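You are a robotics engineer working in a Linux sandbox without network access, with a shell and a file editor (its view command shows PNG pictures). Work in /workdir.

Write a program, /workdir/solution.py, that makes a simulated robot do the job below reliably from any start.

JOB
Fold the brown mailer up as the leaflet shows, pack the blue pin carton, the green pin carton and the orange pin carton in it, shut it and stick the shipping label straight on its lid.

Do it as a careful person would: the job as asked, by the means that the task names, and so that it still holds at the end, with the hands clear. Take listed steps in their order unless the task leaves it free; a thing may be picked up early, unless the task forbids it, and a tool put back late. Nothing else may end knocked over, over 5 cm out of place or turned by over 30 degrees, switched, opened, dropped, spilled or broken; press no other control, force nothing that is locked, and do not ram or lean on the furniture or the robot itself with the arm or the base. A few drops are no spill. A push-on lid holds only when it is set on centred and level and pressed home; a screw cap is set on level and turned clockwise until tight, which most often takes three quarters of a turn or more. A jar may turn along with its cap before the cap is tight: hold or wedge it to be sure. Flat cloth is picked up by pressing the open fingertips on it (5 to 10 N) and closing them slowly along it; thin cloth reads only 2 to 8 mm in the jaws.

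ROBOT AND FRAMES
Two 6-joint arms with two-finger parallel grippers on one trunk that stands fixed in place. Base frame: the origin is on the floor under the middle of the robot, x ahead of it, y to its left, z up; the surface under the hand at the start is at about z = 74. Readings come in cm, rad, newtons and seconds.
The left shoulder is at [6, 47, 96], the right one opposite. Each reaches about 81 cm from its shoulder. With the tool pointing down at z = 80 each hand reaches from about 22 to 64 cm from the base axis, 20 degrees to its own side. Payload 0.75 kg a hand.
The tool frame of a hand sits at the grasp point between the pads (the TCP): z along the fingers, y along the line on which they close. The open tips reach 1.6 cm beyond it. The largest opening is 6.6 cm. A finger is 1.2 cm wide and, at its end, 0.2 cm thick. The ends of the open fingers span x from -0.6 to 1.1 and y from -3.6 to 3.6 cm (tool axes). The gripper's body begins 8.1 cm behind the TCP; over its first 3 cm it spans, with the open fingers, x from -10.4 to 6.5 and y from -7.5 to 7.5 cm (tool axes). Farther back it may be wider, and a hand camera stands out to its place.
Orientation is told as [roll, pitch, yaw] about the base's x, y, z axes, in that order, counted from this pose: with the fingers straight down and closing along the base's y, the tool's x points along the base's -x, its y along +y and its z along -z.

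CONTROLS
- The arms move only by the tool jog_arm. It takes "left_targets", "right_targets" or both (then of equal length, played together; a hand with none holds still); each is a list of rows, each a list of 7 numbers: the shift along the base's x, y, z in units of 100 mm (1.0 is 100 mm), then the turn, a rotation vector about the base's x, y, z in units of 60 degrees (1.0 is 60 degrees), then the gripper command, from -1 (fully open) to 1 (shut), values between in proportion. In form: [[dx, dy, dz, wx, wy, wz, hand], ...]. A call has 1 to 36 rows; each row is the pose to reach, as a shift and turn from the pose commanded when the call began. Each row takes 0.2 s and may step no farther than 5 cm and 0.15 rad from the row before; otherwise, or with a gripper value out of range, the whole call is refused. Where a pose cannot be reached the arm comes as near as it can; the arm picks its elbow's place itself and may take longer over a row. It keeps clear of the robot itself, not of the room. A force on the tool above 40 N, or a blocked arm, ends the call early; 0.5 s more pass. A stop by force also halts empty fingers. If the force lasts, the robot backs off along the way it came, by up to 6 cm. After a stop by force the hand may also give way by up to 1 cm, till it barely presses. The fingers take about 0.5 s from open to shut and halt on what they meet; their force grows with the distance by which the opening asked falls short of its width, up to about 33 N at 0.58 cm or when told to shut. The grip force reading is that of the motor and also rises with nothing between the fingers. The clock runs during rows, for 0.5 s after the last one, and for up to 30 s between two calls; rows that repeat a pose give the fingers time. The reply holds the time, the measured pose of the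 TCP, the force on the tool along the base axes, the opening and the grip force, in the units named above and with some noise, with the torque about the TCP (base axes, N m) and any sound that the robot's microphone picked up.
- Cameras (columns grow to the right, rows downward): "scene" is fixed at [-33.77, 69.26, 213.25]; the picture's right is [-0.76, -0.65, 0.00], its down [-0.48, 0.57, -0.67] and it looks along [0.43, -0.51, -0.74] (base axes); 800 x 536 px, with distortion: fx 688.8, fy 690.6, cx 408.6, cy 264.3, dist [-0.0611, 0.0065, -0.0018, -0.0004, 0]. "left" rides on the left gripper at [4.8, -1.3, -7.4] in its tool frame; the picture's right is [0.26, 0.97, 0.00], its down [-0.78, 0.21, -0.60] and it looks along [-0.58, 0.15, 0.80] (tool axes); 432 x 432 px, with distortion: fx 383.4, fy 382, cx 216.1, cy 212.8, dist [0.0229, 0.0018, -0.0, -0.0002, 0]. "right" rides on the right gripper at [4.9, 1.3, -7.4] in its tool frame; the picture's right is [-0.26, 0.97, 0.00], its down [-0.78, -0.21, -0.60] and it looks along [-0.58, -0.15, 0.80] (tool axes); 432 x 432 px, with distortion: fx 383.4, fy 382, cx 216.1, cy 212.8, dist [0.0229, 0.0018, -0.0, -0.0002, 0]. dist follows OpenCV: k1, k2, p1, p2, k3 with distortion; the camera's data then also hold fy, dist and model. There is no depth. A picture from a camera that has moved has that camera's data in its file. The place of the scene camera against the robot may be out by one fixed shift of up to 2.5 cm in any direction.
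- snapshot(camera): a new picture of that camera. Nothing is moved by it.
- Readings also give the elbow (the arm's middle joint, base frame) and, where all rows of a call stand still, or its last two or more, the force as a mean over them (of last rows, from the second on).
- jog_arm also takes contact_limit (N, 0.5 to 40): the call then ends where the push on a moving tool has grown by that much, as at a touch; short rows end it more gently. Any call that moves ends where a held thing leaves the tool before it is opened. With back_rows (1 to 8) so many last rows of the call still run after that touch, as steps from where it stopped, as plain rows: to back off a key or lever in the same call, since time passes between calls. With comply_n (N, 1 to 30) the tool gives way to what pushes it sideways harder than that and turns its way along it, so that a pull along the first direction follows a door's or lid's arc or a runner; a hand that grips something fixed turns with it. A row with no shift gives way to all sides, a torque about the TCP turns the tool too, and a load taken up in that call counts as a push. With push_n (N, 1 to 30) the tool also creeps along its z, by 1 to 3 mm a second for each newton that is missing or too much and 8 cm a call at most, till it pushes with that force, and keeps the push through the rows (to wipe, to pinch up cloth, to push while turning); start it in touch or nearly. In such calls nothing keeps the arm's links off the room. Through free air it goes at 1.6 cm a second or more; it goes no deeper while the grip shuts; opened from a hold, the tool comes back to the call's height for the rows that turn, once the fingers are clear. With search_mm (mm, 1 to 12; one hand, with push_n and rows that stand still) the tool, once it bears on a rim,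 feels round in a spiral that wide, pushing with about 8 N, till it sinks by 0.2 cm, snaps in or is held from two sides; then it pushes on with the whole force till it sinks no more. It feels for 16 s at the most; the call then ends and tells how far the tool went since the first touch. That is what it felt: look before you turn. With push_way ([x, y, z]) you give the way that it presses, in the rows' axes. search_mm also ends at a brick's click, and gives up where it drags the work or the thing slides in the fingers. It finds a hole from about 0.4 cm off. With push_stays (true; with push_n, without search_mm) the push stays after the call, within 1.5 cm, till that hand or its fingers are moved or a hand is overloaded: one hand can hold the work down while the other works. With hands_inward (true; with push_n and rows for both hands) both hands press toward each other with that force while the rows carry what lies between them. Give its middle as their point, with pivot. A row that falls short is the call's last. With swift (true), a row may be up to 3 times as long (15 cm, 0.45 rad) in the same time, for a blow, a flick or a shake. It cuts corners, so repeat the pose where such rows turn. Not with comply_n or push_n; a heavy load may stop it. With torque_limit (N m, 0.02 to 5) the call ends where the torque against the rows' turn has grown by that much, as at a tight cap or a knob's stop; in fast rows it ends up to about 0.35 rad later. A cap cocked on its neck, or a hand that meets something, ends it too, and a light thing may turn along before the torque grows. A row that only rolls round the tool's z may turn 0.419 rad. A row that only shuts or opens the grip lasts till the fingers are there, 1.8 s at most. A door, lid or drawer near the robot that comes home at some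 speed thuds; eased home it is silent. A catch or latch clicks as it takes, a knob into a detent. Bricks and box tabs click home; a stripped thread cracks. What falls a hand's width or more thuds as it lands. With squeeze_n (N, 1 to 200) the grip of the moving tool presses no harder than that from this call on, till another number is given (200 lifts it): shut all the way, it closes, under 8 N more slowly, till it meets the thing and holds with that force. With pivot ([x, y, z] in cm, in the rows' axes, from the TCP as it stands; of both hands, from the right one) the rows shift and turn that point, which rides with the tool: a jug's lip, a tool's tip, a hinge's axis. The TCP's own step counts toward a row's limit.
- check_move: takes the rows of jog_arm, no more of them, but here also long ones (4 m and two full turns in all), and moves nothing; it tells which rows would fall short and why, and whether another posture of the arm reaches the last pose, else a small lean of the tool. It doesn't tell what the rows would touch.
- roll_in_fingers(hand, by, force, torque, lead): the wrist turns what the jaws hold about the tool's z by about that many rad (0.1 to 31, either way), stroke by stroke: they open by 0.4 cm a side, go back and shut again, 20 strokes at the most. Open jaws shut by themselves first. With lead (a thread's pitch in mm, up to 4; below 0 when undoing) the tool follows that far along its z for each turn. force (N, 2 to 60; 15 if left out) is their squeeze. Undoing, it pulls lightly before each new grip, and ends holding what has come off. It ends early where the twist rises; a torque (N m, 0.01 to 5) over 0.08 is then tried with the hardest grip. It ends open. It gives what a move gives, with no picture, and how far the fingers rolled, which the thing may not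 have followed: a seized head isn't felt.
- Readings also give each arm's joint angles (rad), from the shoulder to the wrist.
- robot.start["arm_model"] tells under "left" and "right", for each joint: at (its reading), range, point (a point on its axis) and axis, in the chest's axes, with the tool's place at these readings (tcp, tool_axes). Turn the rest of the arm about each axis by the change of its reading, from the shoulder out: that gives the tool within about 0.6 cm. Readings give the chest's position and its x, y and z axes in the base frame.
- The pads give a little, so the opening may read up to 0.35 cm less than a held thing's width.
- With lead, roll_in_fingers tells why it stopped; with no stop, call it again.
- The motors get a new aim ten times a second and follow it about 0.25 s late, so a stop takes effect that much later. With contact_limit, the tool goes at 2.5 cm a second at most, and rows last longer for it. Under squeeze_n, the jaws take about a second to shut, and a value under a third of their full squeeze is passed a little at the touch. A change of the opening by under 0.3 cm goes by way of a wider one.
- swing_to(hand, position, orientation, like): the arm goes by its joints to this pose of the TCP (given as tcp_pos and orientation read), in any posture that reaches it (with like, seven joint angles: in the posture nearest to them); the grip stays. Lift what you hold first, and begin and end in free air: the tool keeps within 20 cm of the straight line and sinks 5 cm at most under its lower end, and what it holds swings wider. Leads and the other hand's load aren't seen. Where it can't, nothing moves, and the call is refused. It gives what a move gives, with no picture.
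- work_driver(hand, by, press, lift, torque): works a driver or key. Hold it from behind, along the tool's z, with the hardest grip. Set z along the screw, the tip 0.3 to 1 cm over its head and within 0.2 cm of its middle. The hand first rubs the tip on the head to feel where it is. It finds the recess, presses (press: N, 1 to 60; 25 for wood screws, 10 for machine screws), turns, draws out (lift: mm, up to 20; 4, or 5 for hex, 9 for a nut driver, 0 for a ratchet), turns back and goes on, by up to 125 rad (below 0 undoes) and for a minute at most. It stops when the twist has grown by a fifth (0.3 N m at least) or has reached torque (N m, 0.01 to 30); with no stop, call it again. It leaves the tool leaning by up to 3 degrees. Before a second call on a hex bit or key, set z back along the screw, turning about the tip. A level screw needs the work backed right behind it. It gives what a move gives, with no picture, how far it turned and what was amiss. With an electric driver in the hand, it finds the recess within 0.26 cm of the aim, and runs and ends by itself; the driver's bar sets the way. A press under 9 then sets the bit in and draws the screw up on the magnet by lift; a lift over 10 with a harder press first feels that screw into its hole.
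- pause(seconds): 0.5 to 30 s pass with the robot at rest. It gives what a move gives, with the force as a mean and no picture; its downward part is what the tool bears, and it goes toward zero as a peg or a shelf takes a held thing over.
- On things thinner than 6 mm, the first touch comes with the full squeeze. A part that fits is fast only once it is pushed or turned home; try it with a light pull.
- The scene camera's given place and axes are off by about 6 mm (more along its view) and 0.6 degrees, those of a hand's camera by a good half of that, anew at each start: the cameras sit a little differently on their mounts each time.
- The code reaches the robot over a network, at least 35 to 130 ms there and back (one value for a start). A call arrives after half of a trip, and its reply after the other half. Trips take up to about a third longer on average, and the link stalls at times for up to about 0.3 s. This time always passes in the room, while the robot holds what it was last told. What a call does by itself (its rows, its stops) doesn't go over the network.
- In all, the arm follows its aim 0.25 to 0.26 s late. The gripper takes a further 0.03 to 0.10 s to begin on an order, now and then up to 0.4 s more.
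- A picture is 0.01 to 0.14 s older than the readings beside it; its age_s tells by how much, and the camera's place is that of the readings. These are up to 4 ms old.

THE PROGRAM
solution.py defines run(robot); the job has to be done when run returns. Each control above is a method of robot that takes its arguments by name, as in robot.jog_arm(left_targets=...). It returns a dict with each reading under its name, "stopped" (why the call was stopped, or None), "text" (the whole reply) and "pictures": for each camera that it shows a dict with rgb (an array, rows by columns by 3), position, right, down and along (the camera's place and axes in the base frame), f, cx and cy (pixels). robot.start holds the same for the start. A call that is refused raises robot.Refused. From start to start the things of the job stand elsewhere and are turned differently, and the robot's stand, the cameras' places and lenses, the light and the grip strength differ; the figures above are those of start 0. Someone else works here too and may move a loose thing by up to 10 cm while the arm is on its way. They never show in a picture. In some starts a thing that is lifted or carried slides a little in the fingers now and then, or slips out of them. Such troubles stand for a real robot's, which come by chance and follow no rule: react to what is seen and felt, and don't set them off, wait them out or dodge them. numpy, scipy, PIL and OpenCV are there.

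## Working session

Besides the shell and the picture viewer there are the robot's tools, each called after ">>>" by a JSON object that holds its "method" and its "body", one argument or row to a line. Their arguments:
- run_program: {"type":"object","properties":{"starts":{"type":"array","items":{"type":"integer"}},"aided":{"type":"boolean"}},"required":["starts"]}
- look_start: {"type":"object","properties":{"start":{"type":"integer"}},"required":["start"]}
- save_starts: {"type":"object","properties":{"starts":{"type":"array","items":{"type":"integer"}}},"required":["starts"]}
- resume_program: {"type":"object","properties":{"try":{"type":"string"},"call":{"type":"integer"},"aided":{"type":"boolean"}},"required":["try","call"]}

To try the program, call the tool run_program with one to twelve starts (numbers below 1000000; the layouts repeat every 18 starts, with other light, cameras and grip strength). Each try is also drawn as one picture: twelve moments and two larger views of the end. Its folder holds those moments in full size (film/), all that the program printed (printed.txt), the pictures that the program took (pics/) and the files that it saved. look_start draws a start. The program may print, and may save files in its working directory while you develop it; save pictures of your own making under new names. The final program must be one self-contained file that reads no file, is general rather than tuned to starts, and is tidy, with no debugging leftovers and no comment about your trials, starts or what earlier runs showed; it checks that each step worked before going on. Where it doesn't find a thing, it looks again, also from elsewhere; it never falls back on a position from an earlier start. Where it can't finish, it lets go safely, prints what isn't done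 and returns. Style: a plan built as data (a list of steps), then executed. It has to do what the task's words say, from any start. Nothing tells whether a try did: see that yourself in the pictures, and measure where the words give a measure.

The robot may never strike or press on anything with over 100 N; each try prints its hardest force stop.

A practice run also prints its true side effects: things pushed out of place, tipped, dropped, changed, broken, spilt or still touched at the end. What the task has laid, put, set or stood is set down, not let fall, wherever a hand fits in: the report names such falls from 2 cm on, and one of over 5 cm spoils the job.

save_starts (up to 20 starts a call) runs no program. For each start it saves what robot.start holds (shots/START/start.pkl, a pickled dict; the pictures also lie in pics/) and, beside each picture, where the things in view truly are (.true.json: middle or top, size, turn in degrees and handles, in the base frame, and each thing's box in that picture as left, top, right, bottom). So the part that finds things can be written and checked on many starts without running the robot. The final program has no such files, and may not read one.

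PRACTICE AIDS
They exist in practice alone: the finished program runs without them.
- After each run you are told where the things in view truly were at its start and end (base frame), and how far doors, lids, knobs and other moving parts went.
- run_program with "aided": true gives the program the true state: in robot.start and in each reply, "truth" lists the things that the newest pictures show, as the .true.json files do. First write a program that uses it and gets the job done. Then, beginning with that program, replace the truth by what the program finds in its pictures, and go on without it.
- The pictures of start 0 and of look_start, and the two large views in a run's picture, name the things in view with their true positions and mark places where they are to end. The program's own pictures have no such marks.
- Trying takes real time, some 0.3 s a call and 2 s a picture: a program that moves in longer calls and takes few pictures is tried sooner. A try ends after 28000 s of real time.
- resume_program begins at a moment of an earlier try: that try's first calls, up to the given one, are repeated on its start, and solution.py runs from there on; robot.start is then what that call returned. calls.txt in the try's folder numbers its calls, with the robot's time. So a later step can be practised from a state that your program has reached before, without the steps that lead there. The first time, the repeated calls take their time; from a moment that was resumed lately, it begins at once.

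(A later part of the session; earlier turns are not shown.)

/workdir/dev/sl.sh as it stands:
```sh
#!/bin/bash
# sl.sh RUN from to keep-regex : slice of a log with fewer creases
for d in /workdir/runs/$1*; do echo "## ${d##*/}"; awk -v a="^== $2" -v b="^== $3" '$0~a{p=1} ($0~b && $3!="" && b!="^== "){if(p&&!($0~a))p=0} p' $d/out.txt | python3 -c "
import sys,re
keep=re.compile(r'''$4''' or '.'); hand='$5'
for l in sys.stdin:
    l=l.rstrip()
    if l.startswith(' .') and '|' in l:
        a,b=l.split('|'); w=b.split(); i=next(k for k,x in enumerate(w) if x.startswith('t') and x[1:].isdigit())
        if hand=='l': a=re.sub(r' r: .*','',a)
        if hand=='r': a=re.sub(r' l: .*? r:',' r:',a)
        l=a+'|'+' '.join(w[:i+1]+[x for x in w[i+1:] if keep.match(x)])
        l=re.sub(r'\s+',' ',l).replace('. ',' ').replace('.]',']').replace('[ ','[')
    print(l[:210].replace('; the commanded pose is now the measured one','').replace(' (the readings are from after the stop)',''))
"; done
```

```bash
cd /workdir/dev; ./sl.sh 077 squeeze_flaps start_back 'Li|Ri' | cut -c1-170 | grep -v -E 'squeeze_flaps:(320|321)' | head -90
```

```text
## 077_start0
== squeeze_flaps call 86 t 95.9
 .[90] squeeze_flaps:323 l: e[-0 0 0.2] F[-9 10 30] w6.57 r: e[-0 -0.2 0 ] F[-1 -3 5] w6.59 |[31.9 0.9] y0 t0
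   ! 91 ['stopped in row 5 (left hand): the force on the tool passed its limit at 40 N']
 .[91] squeeze_flaps:325 l: e[0 0 0] F[-0 -3 1] w6.55 r: e[0 0 0] F[2 2 -0] w6.57 |[32 -0.1] y1 t0
squeeze_flaps: the arms were stopped: stopped in row 5 (left hand): the force on the tool passed its limit at 40 N
 .[92] recover:804 l: e[0.1 0.1 0 ] F[0 1 -3] w6.61 r: e[0 -0.1 -0 ] F[-0 -1 -0] w6.57 |[32 -0.1] y1 t0
 .[93] recover:805 l: e[0.3 0.1 0.3] F[0 1 -2] w6.61 r: e[0.2 -0.3 -0.2] F[-0 -0 -2] w6.57 |[32 -0.1] y1 t0
 .[97] squeeze_flaps:323 l: e[-0.2 0.1 0.1] F[-6 5 14] w6.59 r: e[0.2 0 0.3] F[-4 -4 17] w6.55 |[32.1 0 ] y1 t0
 .[98] squeeze_flaps:325 l: e[-0.7 -1.7 0.4] F[-2 2 1] w6.61 r: e[-0.6 1.8 0.4] F[-2 -2 2] w6.57 |[32.1 0 ] y1 t0
 .[99] squeeze_flaps:326 l: e[-1.1 -2.3 0.4] F[-0 0 -3] w6.61 r: e[-1 2.4 0.5] F[-0 -0 -3] w6.57 |[32.1 0 ] y1 t0
 .[100] squeeze_flaps:329 l: e[-0.3 -0.3 -0.1] F[-0 1 -2] w6.61 r: e[-0.2 0.3 -0.1] F[-0 -0 -2] w6.57 |[32.1 0 ] y1 t0
 .[101] squeeze_flaps:329 l: e[-0.2 0.1 -0.3] F[-3 3 1] w6.61 r: e[-0.2 -0 -0.1] F[-2 -2 1] w6.57 |[32.1 0 ] y1 t0
 .[102] squeeze_flaps:330 l: e[-0 0 0] F[-1 1 -1] w6.61 r: e[0.3 -0.1 0.1] F[0 -0 -2] w6.57 |[32.1 0 ] y1 t0
LOOK 4 [105] lr ok=True flaw=0.017 m=369 sh=0.91 e[ 0.49 -0.13] y-0.7
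squeeze_flaps: the left flap has not come up
 .[106] recover:804 l: e[-0 0 -0] F[1 -1 -1] w6.61 r: e[0.2 -0.1 -0 ] F[1 2 0] w6.57 |[32.1 0 ] y1 t0
 .[107] recover:805 l: e[-0 0 0] F[-1 -1 -2] w6.61 r: e[0 -0.2 -0 ] F[-1 -0 -2] w6.57 |[32.1 0 ] y1 t0
 .[111] squeeze_flaps:323 l: e[-0 -0 0.1] F[-3 0 10] w6.55 r: e[0.1 -0.1 0 ] F[-2 -5 11] w6.59 |[32.1 0 ] y1 t0
 .[112] squeeze_flaps:325 l: e[-0.3 -0 0.1] F[-3 15 2] w6.61 r: e[-0.1 0.2 0 ] F[-2 -14 4] w6.61 |[32.1 0.2] y1 t0
 .[113] squeeze_flaps:326 l: e[-0.2 -0 -0 ] F[-1 17 -1] w6.61 r: e[-0.1 0.1 -0.1] F[0 -17 0] w6.61 |[32.1 0.1] y1 t0 Li=7 Ri=7
 .[114] squeeze_flaps:329 l: e[-1.6 -1.3 -0.6] F[-1 0 -2] w6.61 r: e[-1.4 1.3 -0.6] F[0 -0 -2] w6.57 |[32.2 -0.5] y1 t0
 .[115] squeeze_flaps:329 l: e[-0.3 0.2 -0.2] F[-3 2 0] w6.61 r: e[-0.1 -0.2 -0.4] F[-2 -3 1] w6.57 |[32.2 -0.5] y1 t0
 .[116] squeeze_flaps:330 l: e[0 -0 -0.1] F[-2 0 -2] w6.61 r: e[0.2 -0.2 -0 ] F[-0 -1 -2] w6.57 |[32.2 -0.5] y1 t0
LOOK 5 [119] lr ok=True flaw=0.017 m=373 sh=0.92 e[ 0.47 -0.11] y-0.6 Li=-0+5
squeeze_flaps: the left flap has not come up
 .[120] recover:804 l: e[-0 -0 0] F[0 -1 -1] w6.61 r: e[0.1 0 -0 ] F[1 2 -0] w6.57 |[32.2 -0.5] y1 t0
 .[121] recover:805 l: e[0 0.1 0.1] F[0 0 -2] w6.61 r: e[0.2 -0.2 -0.1] F[-0 -1 -2] w6.57 |[32.2 -0.5] y1 t0
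GAVE UP
## 077_start10
== squeeze_flaps call 55 t 62.4
 .[59] squeeze_flaps:323 l: e[0.1 0.1 0.2] F[-2 5 19] w6.56 r: e[-0.1 -0.1 0.2] F[-6 -4 13] w6.56 |[32.4 0.5] y2 t0
 .[60] squeeze_flaps:325 l: e[-0.2 -0.1 0 ] F[-4 14 5] w6.6 r: e[-0.1 0 0 ] F[-4 -16 2] w6.6 |[32.4 0.5] y2 t0
 .[61] squeeze_flaps:326 l: e[-0.1 0.1 -0.2] F[0 19 -0] w6.61 r: e[-0.2 0.1 -0.1] F[-0 -17 -0] w6.6 |[32.3 0.6] y2 t0 Li=6 Ri=7
 .[62] squeeze_flaps:329 l: e[-0.2 0.5 -0.4] F[0 13 9] w6.6 r: e[-0.2 -0.3 -0.3] F[1 -13 8] w6.6 |[32.3 0.6] y2 t0 Li=34 Ri=34
 .[63] squeeze_flaps:329 l: e[-0.1 0.7 -0.3] F[-5 10 16] w6.6 r: e[-0.1 -0.5 -0.3] F[-4 -6 13] w6.6 |[32.3 0.6] y2 t0 Li=72 Ri=72
 .[64] squeeze_flaps:330 l: e[0 0.1 -0.1] F[-0 0 -2] w6.6 r: e[0.1 -0.1 -0 ] F[-0 -1 -2] w6.56 |[32.4 0.5] y2 t0 Li=34 Ri=34
LOOK 2 [67] lr ok=True flaw=0.022 m=356 sh=0.91 e[-0.12  0.27] y0.1
## 077_start13
== squeeze_flaps call 48 t 55.0
 .[52] squeeze_flaps:323 l: e[-0.1 0 0 ] F[0 2 8] w6.55 r: e[0.1 0.1 0.4] F[-2 -8 20] w6.6 |[31.3 9.3] y2 t0
 .[53] squeeze_flaps:325 l: e[0 -0.1 0.1] F[-3 14 2] w6.6 r: e[-0.3 0.1 0.1] F[-3 -14 3] w6.6 |[31.3 9.4] y2 t0
 .[54] squeeze_flaps:326 l: e[0 -0.1 0.1] F[-2 17 -0] w6.6 r: e[-0.4 -0.1 -0.7] F[1 -17 -2] w6.61 |[31.2 9.3] y1 t0 Li=8 Ri=4
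 .[55] squeeze_flaps:329 l: e[0 -0 -0.1] F[1 12 8] w6.6 r: e[-0.4 -1 -1.2] F[-3 -20 9] w6.6 |[31.2 9.3] y1 t0 Li=37 Ri=23
 .[56] squeeze_flaps:329 l: e[0 0.4 -0.2] F[-3 5 10] w6.6 r: e[-0.3 -0.4 -0.2] F[-5 -9 15] w6.6 |[31.2 9.4] y2 t0 Li=71 Ri=73
 .[57] squeeze_flaps:330 l: e[0.1 0 0.1] F[-1 -1 -3] w6.55 r: e[0 -0.1 -0.3] F[-0 0 -2] w6.6 |[31.3 9.8] y1 t0 Li=33 Ri=34
LOOK 2 [60] lr ok=True flaw=0.015 m=356 sh=0.92 e[0.18 0.08] y0.1
## 077_start2
== squeeze_flaps call 55 t 62.4
 .[58] squeeze_flaps:323 l: e[-0.1 0.1 0.1] F[-2 1 15] w6.51 r: e[-0.2 -0.2 0 ] F[-6 -10 17] w6.6 |[32.6 12.2] y-3 t0
 .[59] squeeze_flaps:325 l: e[-0.5 -1.7 0.2] F[-3 1 1] w6.6 r: e[-1.1 1.9 0.7] F[-2 -4 2] w6.6 |[32.7 10.4] y-2 t0
 .[60] squeeze_flaps:326 l: e[-1 -2.3 -0.1] F[2 1 -2] w6.6 r: e[-1.6 2.5 0.5] F[0 -0 -3] w6.6 |[32.7 10.3] y-2 t0
 .[61] squeeze_flaps:329 l: e[-0.3 -0.3 -0.2] F[0 0 -3] w6.6 r: e[-0.3 0.2 -0.2] F[-2 -3 0] w6.6 |[32.7 10.3] y-2 t0
 .[62] squeeze_flaps:329 l: e[-0.3 -0.1 -0.4] F[-3 1 0] w6.6 r: e[-0.3 -0.1 -0.5] F[-2 -3 1] w6.6 |[32.7 10.3] y-2 t0
 .[63] squeeze_flaps:330 l: e[-0.1 0.1 -0.2] F[-0 -1 -2] w6.6 r: e[0.1 -0.2 -0.4] F[0 1 -1] w6.6 |[32.7 10.3] y-2 t0
LOOK 2 [66] lr ok=True flaw=0.005 m=370 sh=0.95 e[-0.31  0.14] y0.8 Li=-0+4
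squeeze_flaps: the left flap has not come up
 .[67] recover:804 l: e[0.1 -0 -0 ] F[2 -1 0] w6.6 r: e[0 0.1 0 ] F[1 2 -0] w6.6 |[32.7 10.3] y-2 t0
 .[68] recover:805 l: e[-0.1 0 -0.1] F[0 -1 -2] w6.6 r: e[-0.1 0.1 -0.2] F[0 1 -1] w6.6 |[32.7 10.3] y-2 t0
 .[71] squeeze_flaps:323 l: e[-0 0.1 0.1] F[-4 6 19] w6.6 r: e[-0.2 -0.2 0 ] F[-6 -10 16] w6.6 |[32.7 10.3] y-2 t0
 .[72] squeeze_flaps:325 l: e[0 0.3 0 ] F[-5 18 9] w6.6 r: e[-0.6 0.5 0.1] F[-5 -16 6] w6.6 |[32.8 10.7] y-2 t0
 .[73] squeeze_flaps:326 l: e[-0 -0 -0.2] F[0 18 -0] w6.6 r: e[-0.6 0 -0.7] F[0 -17 -1] w6.6 |[32.8 10.3] y-2 t0 Li=6 Ri=4
 .[74] squeeze_flaps:329 l: e[-0.1 0.2 -0.2] F[1 14 10] w6.6 r: e[-0.5 -0.9 -1.2] F[-3 -18 9] w6.6 |[32.7 10.3] y-2 t0 Li=38 Ri=22
 .[75] squeeze_flaps:329 l: e[-0.1 0.6 -0.3] F[-3 8 14] w6.6 r: e[-0.4 -0.3 -0.2] F[-5 -8 15] w6.6 |[32.8 10.3] y-2 t0 Li=72 Ri=74
 .[76] squeeze_flaps:330 l: e[-0 0.1 -0.2] F[0 -0 -3] w6.6 r: e[0.1 -0.1 -0.3] F[-0 1 -2] w6.6 |[32.8 10.4] y-2 t0 Li=34 Ri=35
LOOK 3 [79] lr ok=True flaw=0.006 m=373 sh=0.94 e[-0.3   0.12] y0.3
## 077_start5
== squeeze_flaps call 56 t 61.0
 .[59] squeeze_flaps:323 l: e[-0.2 0.1 0.2] F[-11 7 28] w6.59 r: e[-0.1 -0.2 0 ] F[-5 -8 15] w6.59 |[32.3 7.4] y2 t0
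 .[60] squeeze_flaps:325 l: e[-0.1 0.4 0 ] F[-6 19 12] w6.59 r: e[-0.6 0.7 0.1] F[-3 -14 4] w6.59 |[32.3 7.9] y1 t0
 .[61] squeeze_flaps:326 l: e[-0.2 -0 -0.3] F[-1 16 -1] w6.62 r: e[-0.4 0.1 -0.4] F[0 -16 -1] w6.59 |[32.4 7.5] y1 t0 Li=6 Ri=6
 .[62] squeeze_flaps:329 l: e[-0.2 0.2 -0.2] F[0 13 8] w6.59 r: e[-0.3 -0.7 -1 ] F[-0 -16 8] w6.59 |[32.4 7.4] y1 t0 Li=37 Ri=24
 .[63] squeeze_flaps:329 l: e[-0.2 0.6 -0.3] F[-3 6 14] w6.59 r: e[-0.2 -0.7 -0.4] F[-4 -9 15] w6.59 |[32.4 7.4] y1 t0 Li=72 Ri=69
 .[64] squeeze_flaps:330 l: e[0.1 -0 -0.2] F[0 -0 -3] w6.59 r: e[-0.1 -0.2 -0.3] F[-0 -0 -3] w6.59 |[32.4 7.5] y1 t0 Li=33 Ri=32
LOOK 2 [67] lr ok=True flaw=0.029 m=382 sh=0.95 e[-0.47  0.18] y0.4
## 077_start7
== squeeze_flaps call 56 t 63.9
 .[60] squeeze_flaps:323 l: e[0 -0 0.2] F[-6 6 19] w6.57 r: e[0 -0 0.1] F[-2 -4 13] w6.57 |[32.3 1 ] y1 t0
 .[61] squeeze_flaps:325 l: e[-0.9 -1.6 0.3] F[-3 2 2] w6.59 r: e[-0.8 1.8 0.4] F[-2 -3 1] w6.59 |[32.3 -0.6] y2 t0
 .[62] squeeze_flaps:326 l: e[-1.2 -2.4 0.2] F[-0 1 -3] w6.59 r: e[-1.2 2.5 0.2] F[-1 0 -3] w6.59 |[32.3 -0.6] y2 t0
 .[63] squeeze_flaps:329 l: e[-0.4 -0.2 -0.4] F[0 1 -2] w6.59 r: e[-0.2 0.3 -0.4] F[-0 -0 -2] w6.59 |[32.3 -0.6] y2 t0
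 .[64] squeeze_flaps:329 l: e[-0.3 0.1 -0.4] F[-3 3 2] w6.59 r: e[-0.3 0 -0.5] F[-2 -3 0] w6.59 |[32.3 -0.6] y2 t0
 .[65] squeeze_flaps:330 l: e[-0.2 0 -0.1] F[0 -0 -2] w6.59 r: e[0.1 0.3 -0.2] F[-0 -0 -3] w6.59 |[32.3 -0.6] y2 t0
LOOK 2 [68] lr ok=True flaw=0.017 m=370 sh=0.93 e[0.44 0.07] y0.5
squeeze_flaps: the left flap has not come up
 .[69] recover:804 l: e[-0 0 -0] F[0 0 0] w6.59 r: e[-0 -0 -0] F[0 0 -0] w6.59 |[32.3 -0.6] y2 t0
 .[70] recover:805 l: e[-0.1 0.3 -0.3] F[-0 0 -2] w6.59 r: e[-0 0.1 -0.1] F[-1 -0 -2] w6.59 |[32.3 -0.6] y2 t0
 .[74] squeeze_flaps:323 l: e[-0.2 0.1 0.2] F[-8 7 23] w6.57 r: e[-0 -0.1 0.1] F[-3 -6 17] w6.59 |[32.3 -0.6] y2 t0
 .[75] squeeze_flaps:325 l: e[-0.4 -0.5 0 ] F[-4 14 6] w6.59 r: e[-0.1 -0.2 -0 ] F[-5 -18 10] w6.59 |[32.4 -1 ] y3 t0
 .[76] squeeze_flaps:326 l: e[-0.5 -0.1 -0.4] F[-1 17 -1] w6.61 r: e[-0.3 0 -0.3] F[-0 -18 -0] w6.61 |[32.2 -0.7] y3 t0 Li=6 Ri=7
```

```bash
cd /workdir/dev; for d in /workdir/runs/077_*; do echo "## $d"; awk '/^==/{s=$2} /^LOOK/{match($0,/back=[-0-9+]*/); b=substr($0,RSTART,RLENGTH); match($0,/front=[-0-9+]*/); f=substr($0,RSTART,RLENGTH); if (s!~/place|squeeze/) printf "%s:%s,%s  ", s, b, f} END{print ""}' $d/out.txt | sed 's/back=//g; s/front=//g'; done; ./sl.sh 077_start1 crease_back take_front 'back|lid' | cut -c1-170;  ./sl.sh 077_start10 square_walls roll_side 'back|lid|front' | cut -c1-170
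```

```text
## /workdir/runs/077_start0

## /workdir/runs/077_start10
start_back:20-0,  crease_back:,  take_front:62-0,88+0  shift_tray_42_None_25:63-0,84+1  fold_ear_right_back:62-0,83+1  fold_ear_right_front:62-1,83-1  square_walls_right:78-0,81+0  square_walls_right:78-0,87+0  
## /workdir/runs/077_start13
start_back:20+0,  crease_back:,  take_front:70-0,88-1  shift_tray_42_None_25:70-0,86+0  fold_ear_right_back:67-0,85+0  fold_ear_right_front:67-0,85-4  square_walls_right:84+2,85-0  lock_side_right:85-1,85-5  take_wall_right:,  take_wall_right:85-1,85-1  shift_tray_42_-2_25:85-0,89-5  fold_ear_left_back:84-0,89-1  fold_ear_left_front:84-0,89-1  square_walls_left:91+0,89-0  square_walls_left:91+0,87+0  
## /workdir/runs/077_start2
start_back:19-0,  crease_back:,  take_front:71-0,88+1  shift_tray_42_None_25:71-0,84+1  fold_ear_right_back:68-0,83+1  fold_ear_right_front:68-0,82-0  square_walls_right:84+1,82+0  square_walls_right:83+1,86+0  lock_side_right:84-0,86-2  take_wall_right:,  take_wall_right:84-1,83-3  shift_tray_42_-2_25:84-1,88-7  fold_ear_left_back:84-1,88-3  fold_ear_left_front:84-1,88-5  square_walls_left:91-0,88-0  square_walls_left:91+0,87-0  
## /workdir/runs/077_start5
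start_back:14-1,  crease_back:,  take_front:68+0,87-0  shift_tray_42_None_25:69-0,84+0  fold_ear_right_back:64+0,83+1  fold_ear_right_front:64+0,83-2  square_walls_right:78+0,83+0  square_walls_right:78-0,85+0  
## /workdir/runs/077_start7
start_back:19+0,  crease_back:,  take_front:67+0,87-0  shift_tray_42_None_25:67+0,85+0  fold_ear_right_back:66+0,84+0  fold_ear_right_front:66+0,84-2  square_walls_right:82+0,83+0  square_walls_right:81+0,83+0  lock_side_right:83+0,85-2  take_wall_right:,86-6  take_wall_right:83-1,86-1  shift_tray_42_-2_25:83-1,87-2  fold_ear_left_back:83-1,87-1  fold_ear_left_front:83-1,87-5  square_walls_left:91-0,85-0  lock_side_left:91-1,86-4  pack_carton:,86-3  pack_carton2:,82-1  pack_carton3:,82-1  pack_carton3:88-1,82-0  fold_tuck:88-1,82-0  fold_tuck:,  start_wings:,  guide_wings:,  shut_lid:91-3,  
## 077_start10
== crease_back call 76 t 95.8
 .[77] crease_back:391 l: e[0.1 0.2 0.1] F[-4 1 2] w0.0 r: e[-0 -0 -0] F[0 1 9] w0.24 |[32.4 0.5] y2 t0 back=20
 .[78] crease_back:392 l: e[-0.2 -0.2 0.1] F[-7 2 2] w0.0 r: e[-0 -0 -0] F[-0 1 9] w0.24 |[32.4 0.5] y2 t0 back~20
 .[79] crease_back:393 l: e[0.4 0.1 0 ] F[3 -1 -1] w0.0 r: e[-0 -0 -0] F[0 0 10] w0.24 |[32.2 0.5] y2 t0 back~20 lid=8
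 .[80] crease_back:394 l: e[0.8 0.4 0.3] F[1 2 2] w0.0 r: e[-0 -0 -0] F[0 -0 9] w0.24 |[32.2 0.5] y2 t0 back=114
 .[81] crease_back:395 l: e[-0.5 0 0.1] F[3 5 20] w0.0 r: e[-0.1 -0 -0.1] F[2 -0 10] w0.36 |[29.1 -0.4] y11 t0 back=139
 .[83] crease_back:398 l: e[0.2 0.1 -0.2] F[3 -1 -2] w0.0 r: e[-0.1 0 -0.1] F[-1 0 11] w0.27 |[30.4 0.2] y7 t2 back=77
LOOK 4 [85] l ok=True flaw=0.015 m=66 sh=0.57 e[-0.03 -0.16] y0.7 Lbe=-1-9
   OVERRIDE left back ear
## 077_start13
== crease_back call 69 t 90.1
 .[70] crease_back:391 l: e[-0.4 0.3 0.2] F[-4 0 2] w0.0 r: e[-0 -0 -0] F[0 2 10] w0.2 |[31.2 9.7] y2 t0 back=20
 .[71] crease_back:392 l: e[-0.1 -0.3 -0 ] F[-5 0 3] w0.0 r: e[-0 -0 -0] F[1 2 9] w0.2 |[31.2 9.6] y2 t0 back~20
 .[72] crease_back:393 l: e[0.2 0.1 0 ] F[4 -1 -2] w0.0 r: e[-0 -0 -0] F[1 1 10] w0.2 |[31.1 9.6] y2 t0 back~20 lid=8
 .[73] crease_back:394 l: e[0.4 0.2 0.2] F[-1 3 2] w0.0 r: e[-0 -0 -0] F[0 2 10] w0.2 |[31.1 9.6] y2 t0 back=118
 .[74] crease_back:395 l: e[0.8 -0.1 1 ] F[5 4 26] w0.0 r: e[-0.1 -0.1 -0 ] F[-0 2 8] w0.2 |[30.6 9.5] y3 t0 back=142
 .[76] crease_back:398 l: e[0.1 0.1 -0.1] F[-3 -1 0] w0.0 r: e[-0.1 -0 -0 ] F[-1 1 10] w0.2 |[30.4 9.5] y4 t0 back=84
LOOK 4 [78] l ok=True flaw=0.023 m=106 sh=0.84 e[0.31 0.  ] y-0.6
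## 077_start10
== square_walls_right call 119 t 198.5
 .[120] square_walls:521 l: e[-0.1 0 -0.1] F[-2 -1 23] w0.26 r: e[-0.2 -0.1 -0 ] F[-5 0 2] w0.0 |[42.7 1.6] y1 t0 front=82 back=63
 .[121] square_walls:522 l: e[-0.2 0 -0.1] F[-1 0 23] w0.27 r: e[0.1 -0.4 -0.5] F[6 1 -3] w0.0 |[42.9 1.7] y1 t0 front=81 back=78
LOOK 9 [123] r ok=True flaw=0.007 m=137 sh=0.96 e[-0.18  0.42] y0.9 back=78-0 front=81+0
 .[124] square_walls:526 l: e[-0 0 -0.1] F[-4 2 23] w0.24 |[42.9 1.7] y1 t0 front=86 back=78
LOOK 10 [126] r ok=True flaw=0.006 m=134 sh=0.97 e[-0.19  0.39] y0.9 back=78-0 front=87+0
```

```bash
cd /workdir/dev; ./sl.sh 077_start7 fold_tuck "" 'back|lid|tuck|Lw|Rw' | cut -c1-200 | head -48; grep -n "def " x7.py x8.py | head -30
```

```text
## 077_start7
== fold_tuck call 281 t 490.2
LOOK 24 [283] l ok=True flaw=0.016 m=177 sh=0.92 e[0.31 0.14] y0.2 back=88-1 front=82-0 Lbe=90-8
 .[284] fold_tuck:637 l: e[-0.3 0.2 -0.4] F[-4 1 0] w4.96 |[37.9 2.2] y0 t0 back=88
 .[285] fold_tuck:638 l: e[-0.1 0.1 -0.3] F[-3 3 0] w0.21 |[38 2.2] y0 t0 back=88
 .[286] fold_tuck:640 l: e[-0.3 0.1 -0.4] F[-1 2 9] w0.21 |[38 2.2] y0 t0 back=91 lid=41 Lw=-7
 .[287] fold_tuck:641 l: e[-0.3 0 -0.3] F[-3 2 6] w0.21 |[38 2.1] y0 t0 back=90 lid=-11
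 .[288] fold_tuck:642 l: e[-0.1 0 0.3] F[-3 3 7] w0.21 |[38.1 2.1] y0 t0 back=88 tuck=117
 .[289] fold_tuck:643 l: e[0.2 0.2 -0.4] F[3 -3 -3] w4.01 |[38.1 2.1] y0 t0 back=88 tuck=59
LOOK 25 [292] lr ok=True flaw=0.026 m=466 sh=0.90 e[0.26 0.25] y0.4 Lt=82-5 Rfe=90-10 Rt=82-10
   OVERRIDE right top
   OVERRIDE right front ear
== start_wings call 292 t 514.4
 .[293] start_wings:657 l: e[-0.7 0.4 -0.6] F[-4 2 0] w5.0 r: e[-0.4 -0 -0.2] F[-3 -3 0] w5.0 |[38.1 2.1] y0 t0 back~88 tuck~59
 .[294] start_wings:658 l: e[0.1 0.3 -0.4] F[-0 2 3] w0.21 r: e[0 -0.1 0 ] F[-1 -2 2] w0.21 |[38.1 2.1] y0 t0 back~88 tuck~59
 .[295] start_wings:660 l: e[-0.1 0.2 -0.4] F[-2 4 2] w0.21 r: e[0 -0.1 0.1] F[-3 -4 1] w0.21 |[38 2.1] y0 t0 back~88 tuck~59 Lw=59 Rw=59
 .[296] start_wings:661 l: e[-0 0.1 -0.5] F[4 -3 -0] w4.54 r: e[0 -0.1 -0 ] F[3 3 -1] w4.51 |[38 2.1] y0 t0 back~88 tuck~59 Lw=27 Rw=27
LOOK 26 [299] lr ok=True flaw=0.025 m=465 sh=0.91 e[0.3  0.23] y0.1 Lt=82-9 Rt=82-5
   OVERRIDE left top
== guide_wings call 299 t 526.0
 .[300] guide_wings:677 l: e[0.1 0.4 -0.4] F[-4 1 1] w0.42 r: e[-0.1 -0.1 -0 ] F[-4 -2 1] w0.4 |[38 2.1] y0 t0 back~88 tuck~59 Lw=27 Rw=27
 .[301] guide_wings:678 l: e[0.6 0.8 -0.3] F[-0 3 1] w3.67 r: e[0.8 -0.8 -0.1] F[2 -4 0] w3.74 |[38 2.1] y0 t0 back~88 lid=5 tuck~59 Lw=101 Rw=102
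 .[302] guide_wings:679 l: e[0.6 0.5 -0.1] F[5 1 1] w3.57 r: e[0.4 -0.4 0.1] F[5 -0 -1] w3.55 |[38 2.1] y0 t0 back~88 lid~5 tuck~59 Lw=102 Rw=105
 .[303] guide_wings:680 l: e[-0.1 0.2 -0.6] F[-1 0 -3] w2.06 r: e[-0 -0.3 -0.3] F[-1 -1 -2] w2.1 |[38 2.1] y0 t0 back~88 lid~5 tuck~59 Lw=82 Rw=81
LOOK 27 [306] lr ok=True flaw=0.056 m=532 sh=0.90 e[0.22 0.14] y0.0 Lfe=90-6 Li=97+6 Rfe=90-11 Rt=82-6
   OVERRIDE right front ear
== shut_lid call 306 t 542.2
 .[307] shut_lid:701 l: e[-0.2 0.5 -0.2] F[-5 2 -0] w6.59 r: e[0 -0.2 -0.1] F[-0 -1 -3] w6.57 |[38 2.1] y0 t0 back=91 lid=18 tuck=58 Lw=82 Rw=81
 .[308] shut_lid:702 l: e[1.6 0.6 1.1] F[3 6 10] w3.86 |[36.5 2.3] y6 t0 back=91 lid=19 tuck=144 Lw=83 Rw=82
   ! 309 ['stopped in row 4 (left hand): the held thing left the tool']
   ! 310 ['stopped in row 1 (left hand): the held thing left the tool']
 .[311] shut_lid:703 l: e[0.6 0.5 0.2] F[3 1 4] w4.07 |[36.4 2.3] y6 t0 back=91 lid=52 tuck=141 Lw=88 Rw~82
 .[312] shut_lid:704 l: e[1.4 0.4 1.6] F[-2 8 15] w4.12 |[36.4 2.3] y6 t0 back=91 lid=44 tuck=137 Lw=88 Rw~82
   ! 313 ['stopped in row 32 (left hand): the force on the tool passed its limit at 45 N']
 .[313] shut_lid:705 l: e[0 0 0] F[-0 -2 3] w2.52 |[42.2 -1.9] y131 t0 back=83 lid=-9 tuck=172 Lw=55 Rw=57
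shut_lid: the arms were stopped: stopped in row 32 (left hand): the force on the tool passed its limit at 45 N
 .[314] recover:804 l: e[0 -0.2 0.1] F[1 -0 -0] w5.06 r: e[-0 0 -0] F[-1 -1 -0] w6.57 |[42.3 -1.6] y133 t0 back=83 lid=-10 tuck=156 Lw=55 Rw=57
 .[315] recover:805 l: e[-0.4 -0.6 0.1] F[-0 -0 -2] w5.02 r: e[-0.1 -0.1 -0.2] F[-1 -0 -3] w6.57 |[42.3 -1.6] y133 t0 back=83 lid=-3 tuck=99 Lw=55 Rw=57
 .[316] shut_lid:701 l: e[-0.2 -0.4 0.5] F[1 -0 2] w6.59 r: e[0.1 0.2 0.1] F[1 -1 2] w6.57 |[42.3 -1.6] y133 t0 back=83 lid=-3 tuck=99 Lw=55 Rw=57
   ! 317 ['stopped in row 15 (left hand): the force on the tool passed its limit at 45 N']
 .[317] shut_lid:702 l: e[0 0 0] F[1 -2 2] w4.45 |[42.2 -1.6] y133 t0 back=91 lid=-2 tuck=102 Lw=55 Rw=57
shut_lid: the arms were stopped: stopped in row 15 (left hand): the force on the tool passed its limit at 45 N
 .[318] recover:804 l: e[-0.1 -0.1 -0.1] F[2 -3 1] w6.55 r: e[0 0 0] F[0 0 -0] w6.57 |[42.2 -1.6] y133 t0 back=91 lid=-2 tuck=99 Lw=55 Rw=57
 .[319] recover:805 l: e[-0.3 0.1 -0.3] F[-1 0 -2] w6.55 r: e[-0 -0.4 0 ] F[-0 0 -2] w6.57 |[42.2 -1.6] y133 t0 back=91 lid=-2 tuck=99 Lw=55 Rw=57
 .[320] shut_lid:701 l: e[-0 0.2 0.2] F[1 -1 2] w6.55 r: e[0.2 -0.1 -0 ] F[1 -1 2] w6.57 |[42.2 -1.6] y133 t0 back=91 lid=-2 tuck=99 Lw=55 Rw=57
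 .[321] shut_lid:702 l: e[-0.5 -0.3 -0.1] F[-1 5 1] w3.84 |[42.2 -1.6] y133 t0 back=91 lid=4 tuck=98 Lw=55 Rw=57
 .[322] shut_lid:703 l: e[-0.4 -0.2 0.1] F[1 -1 1] w3.84 |[42.2 -1.6] y133 t0 back=91 lid=4 tuck=98 Lw=55 Rw=57
 .[323] shut_lid:704 l: e[-0.4 -0.3 0.4] F[-5 4 3] w3.84 |[42.2 -1.6] y133 t0 back=91 lid=6 tuck=98 Lw=55 Rw=57
x7.py:3:def mirror(hand, T):
x7.py:9:def on_panel(job, name, **folds):
x7.py:16:def tuck_grip(job, lid, a, back=0.0):
x7.py:25:def wing_grip(job, hand, a, back=0.0):
x7.py:34:def wing_vee(job, hand, a, lid=0.0, clear=0.0, off=0.15, r=3.3):
x7.py:46:def tuck_vee(job, hand, lid, a, off=0.0, r1=None, r2=None):
x7.py:56:def fold_tuck(job, hand):
x7.py:75:def start_wings(job):
x7.py:88:def guide_wings(job):
x7.py:106:def shut_lid(job, hand):
x7.py:109:    def on_lid(lid, off=0.0, force=0.0):
x8.py:3:def camera_at(hand, eye, target, up):
x8.py:14:def label_grip(frame, back=0.0, width=0.0):
x8.py:19:def peep(job, tag):
x8.py:25:def take_label(job):
x8.py:41:def lay_label(job):
x8.py:53:def free_label(job):
```

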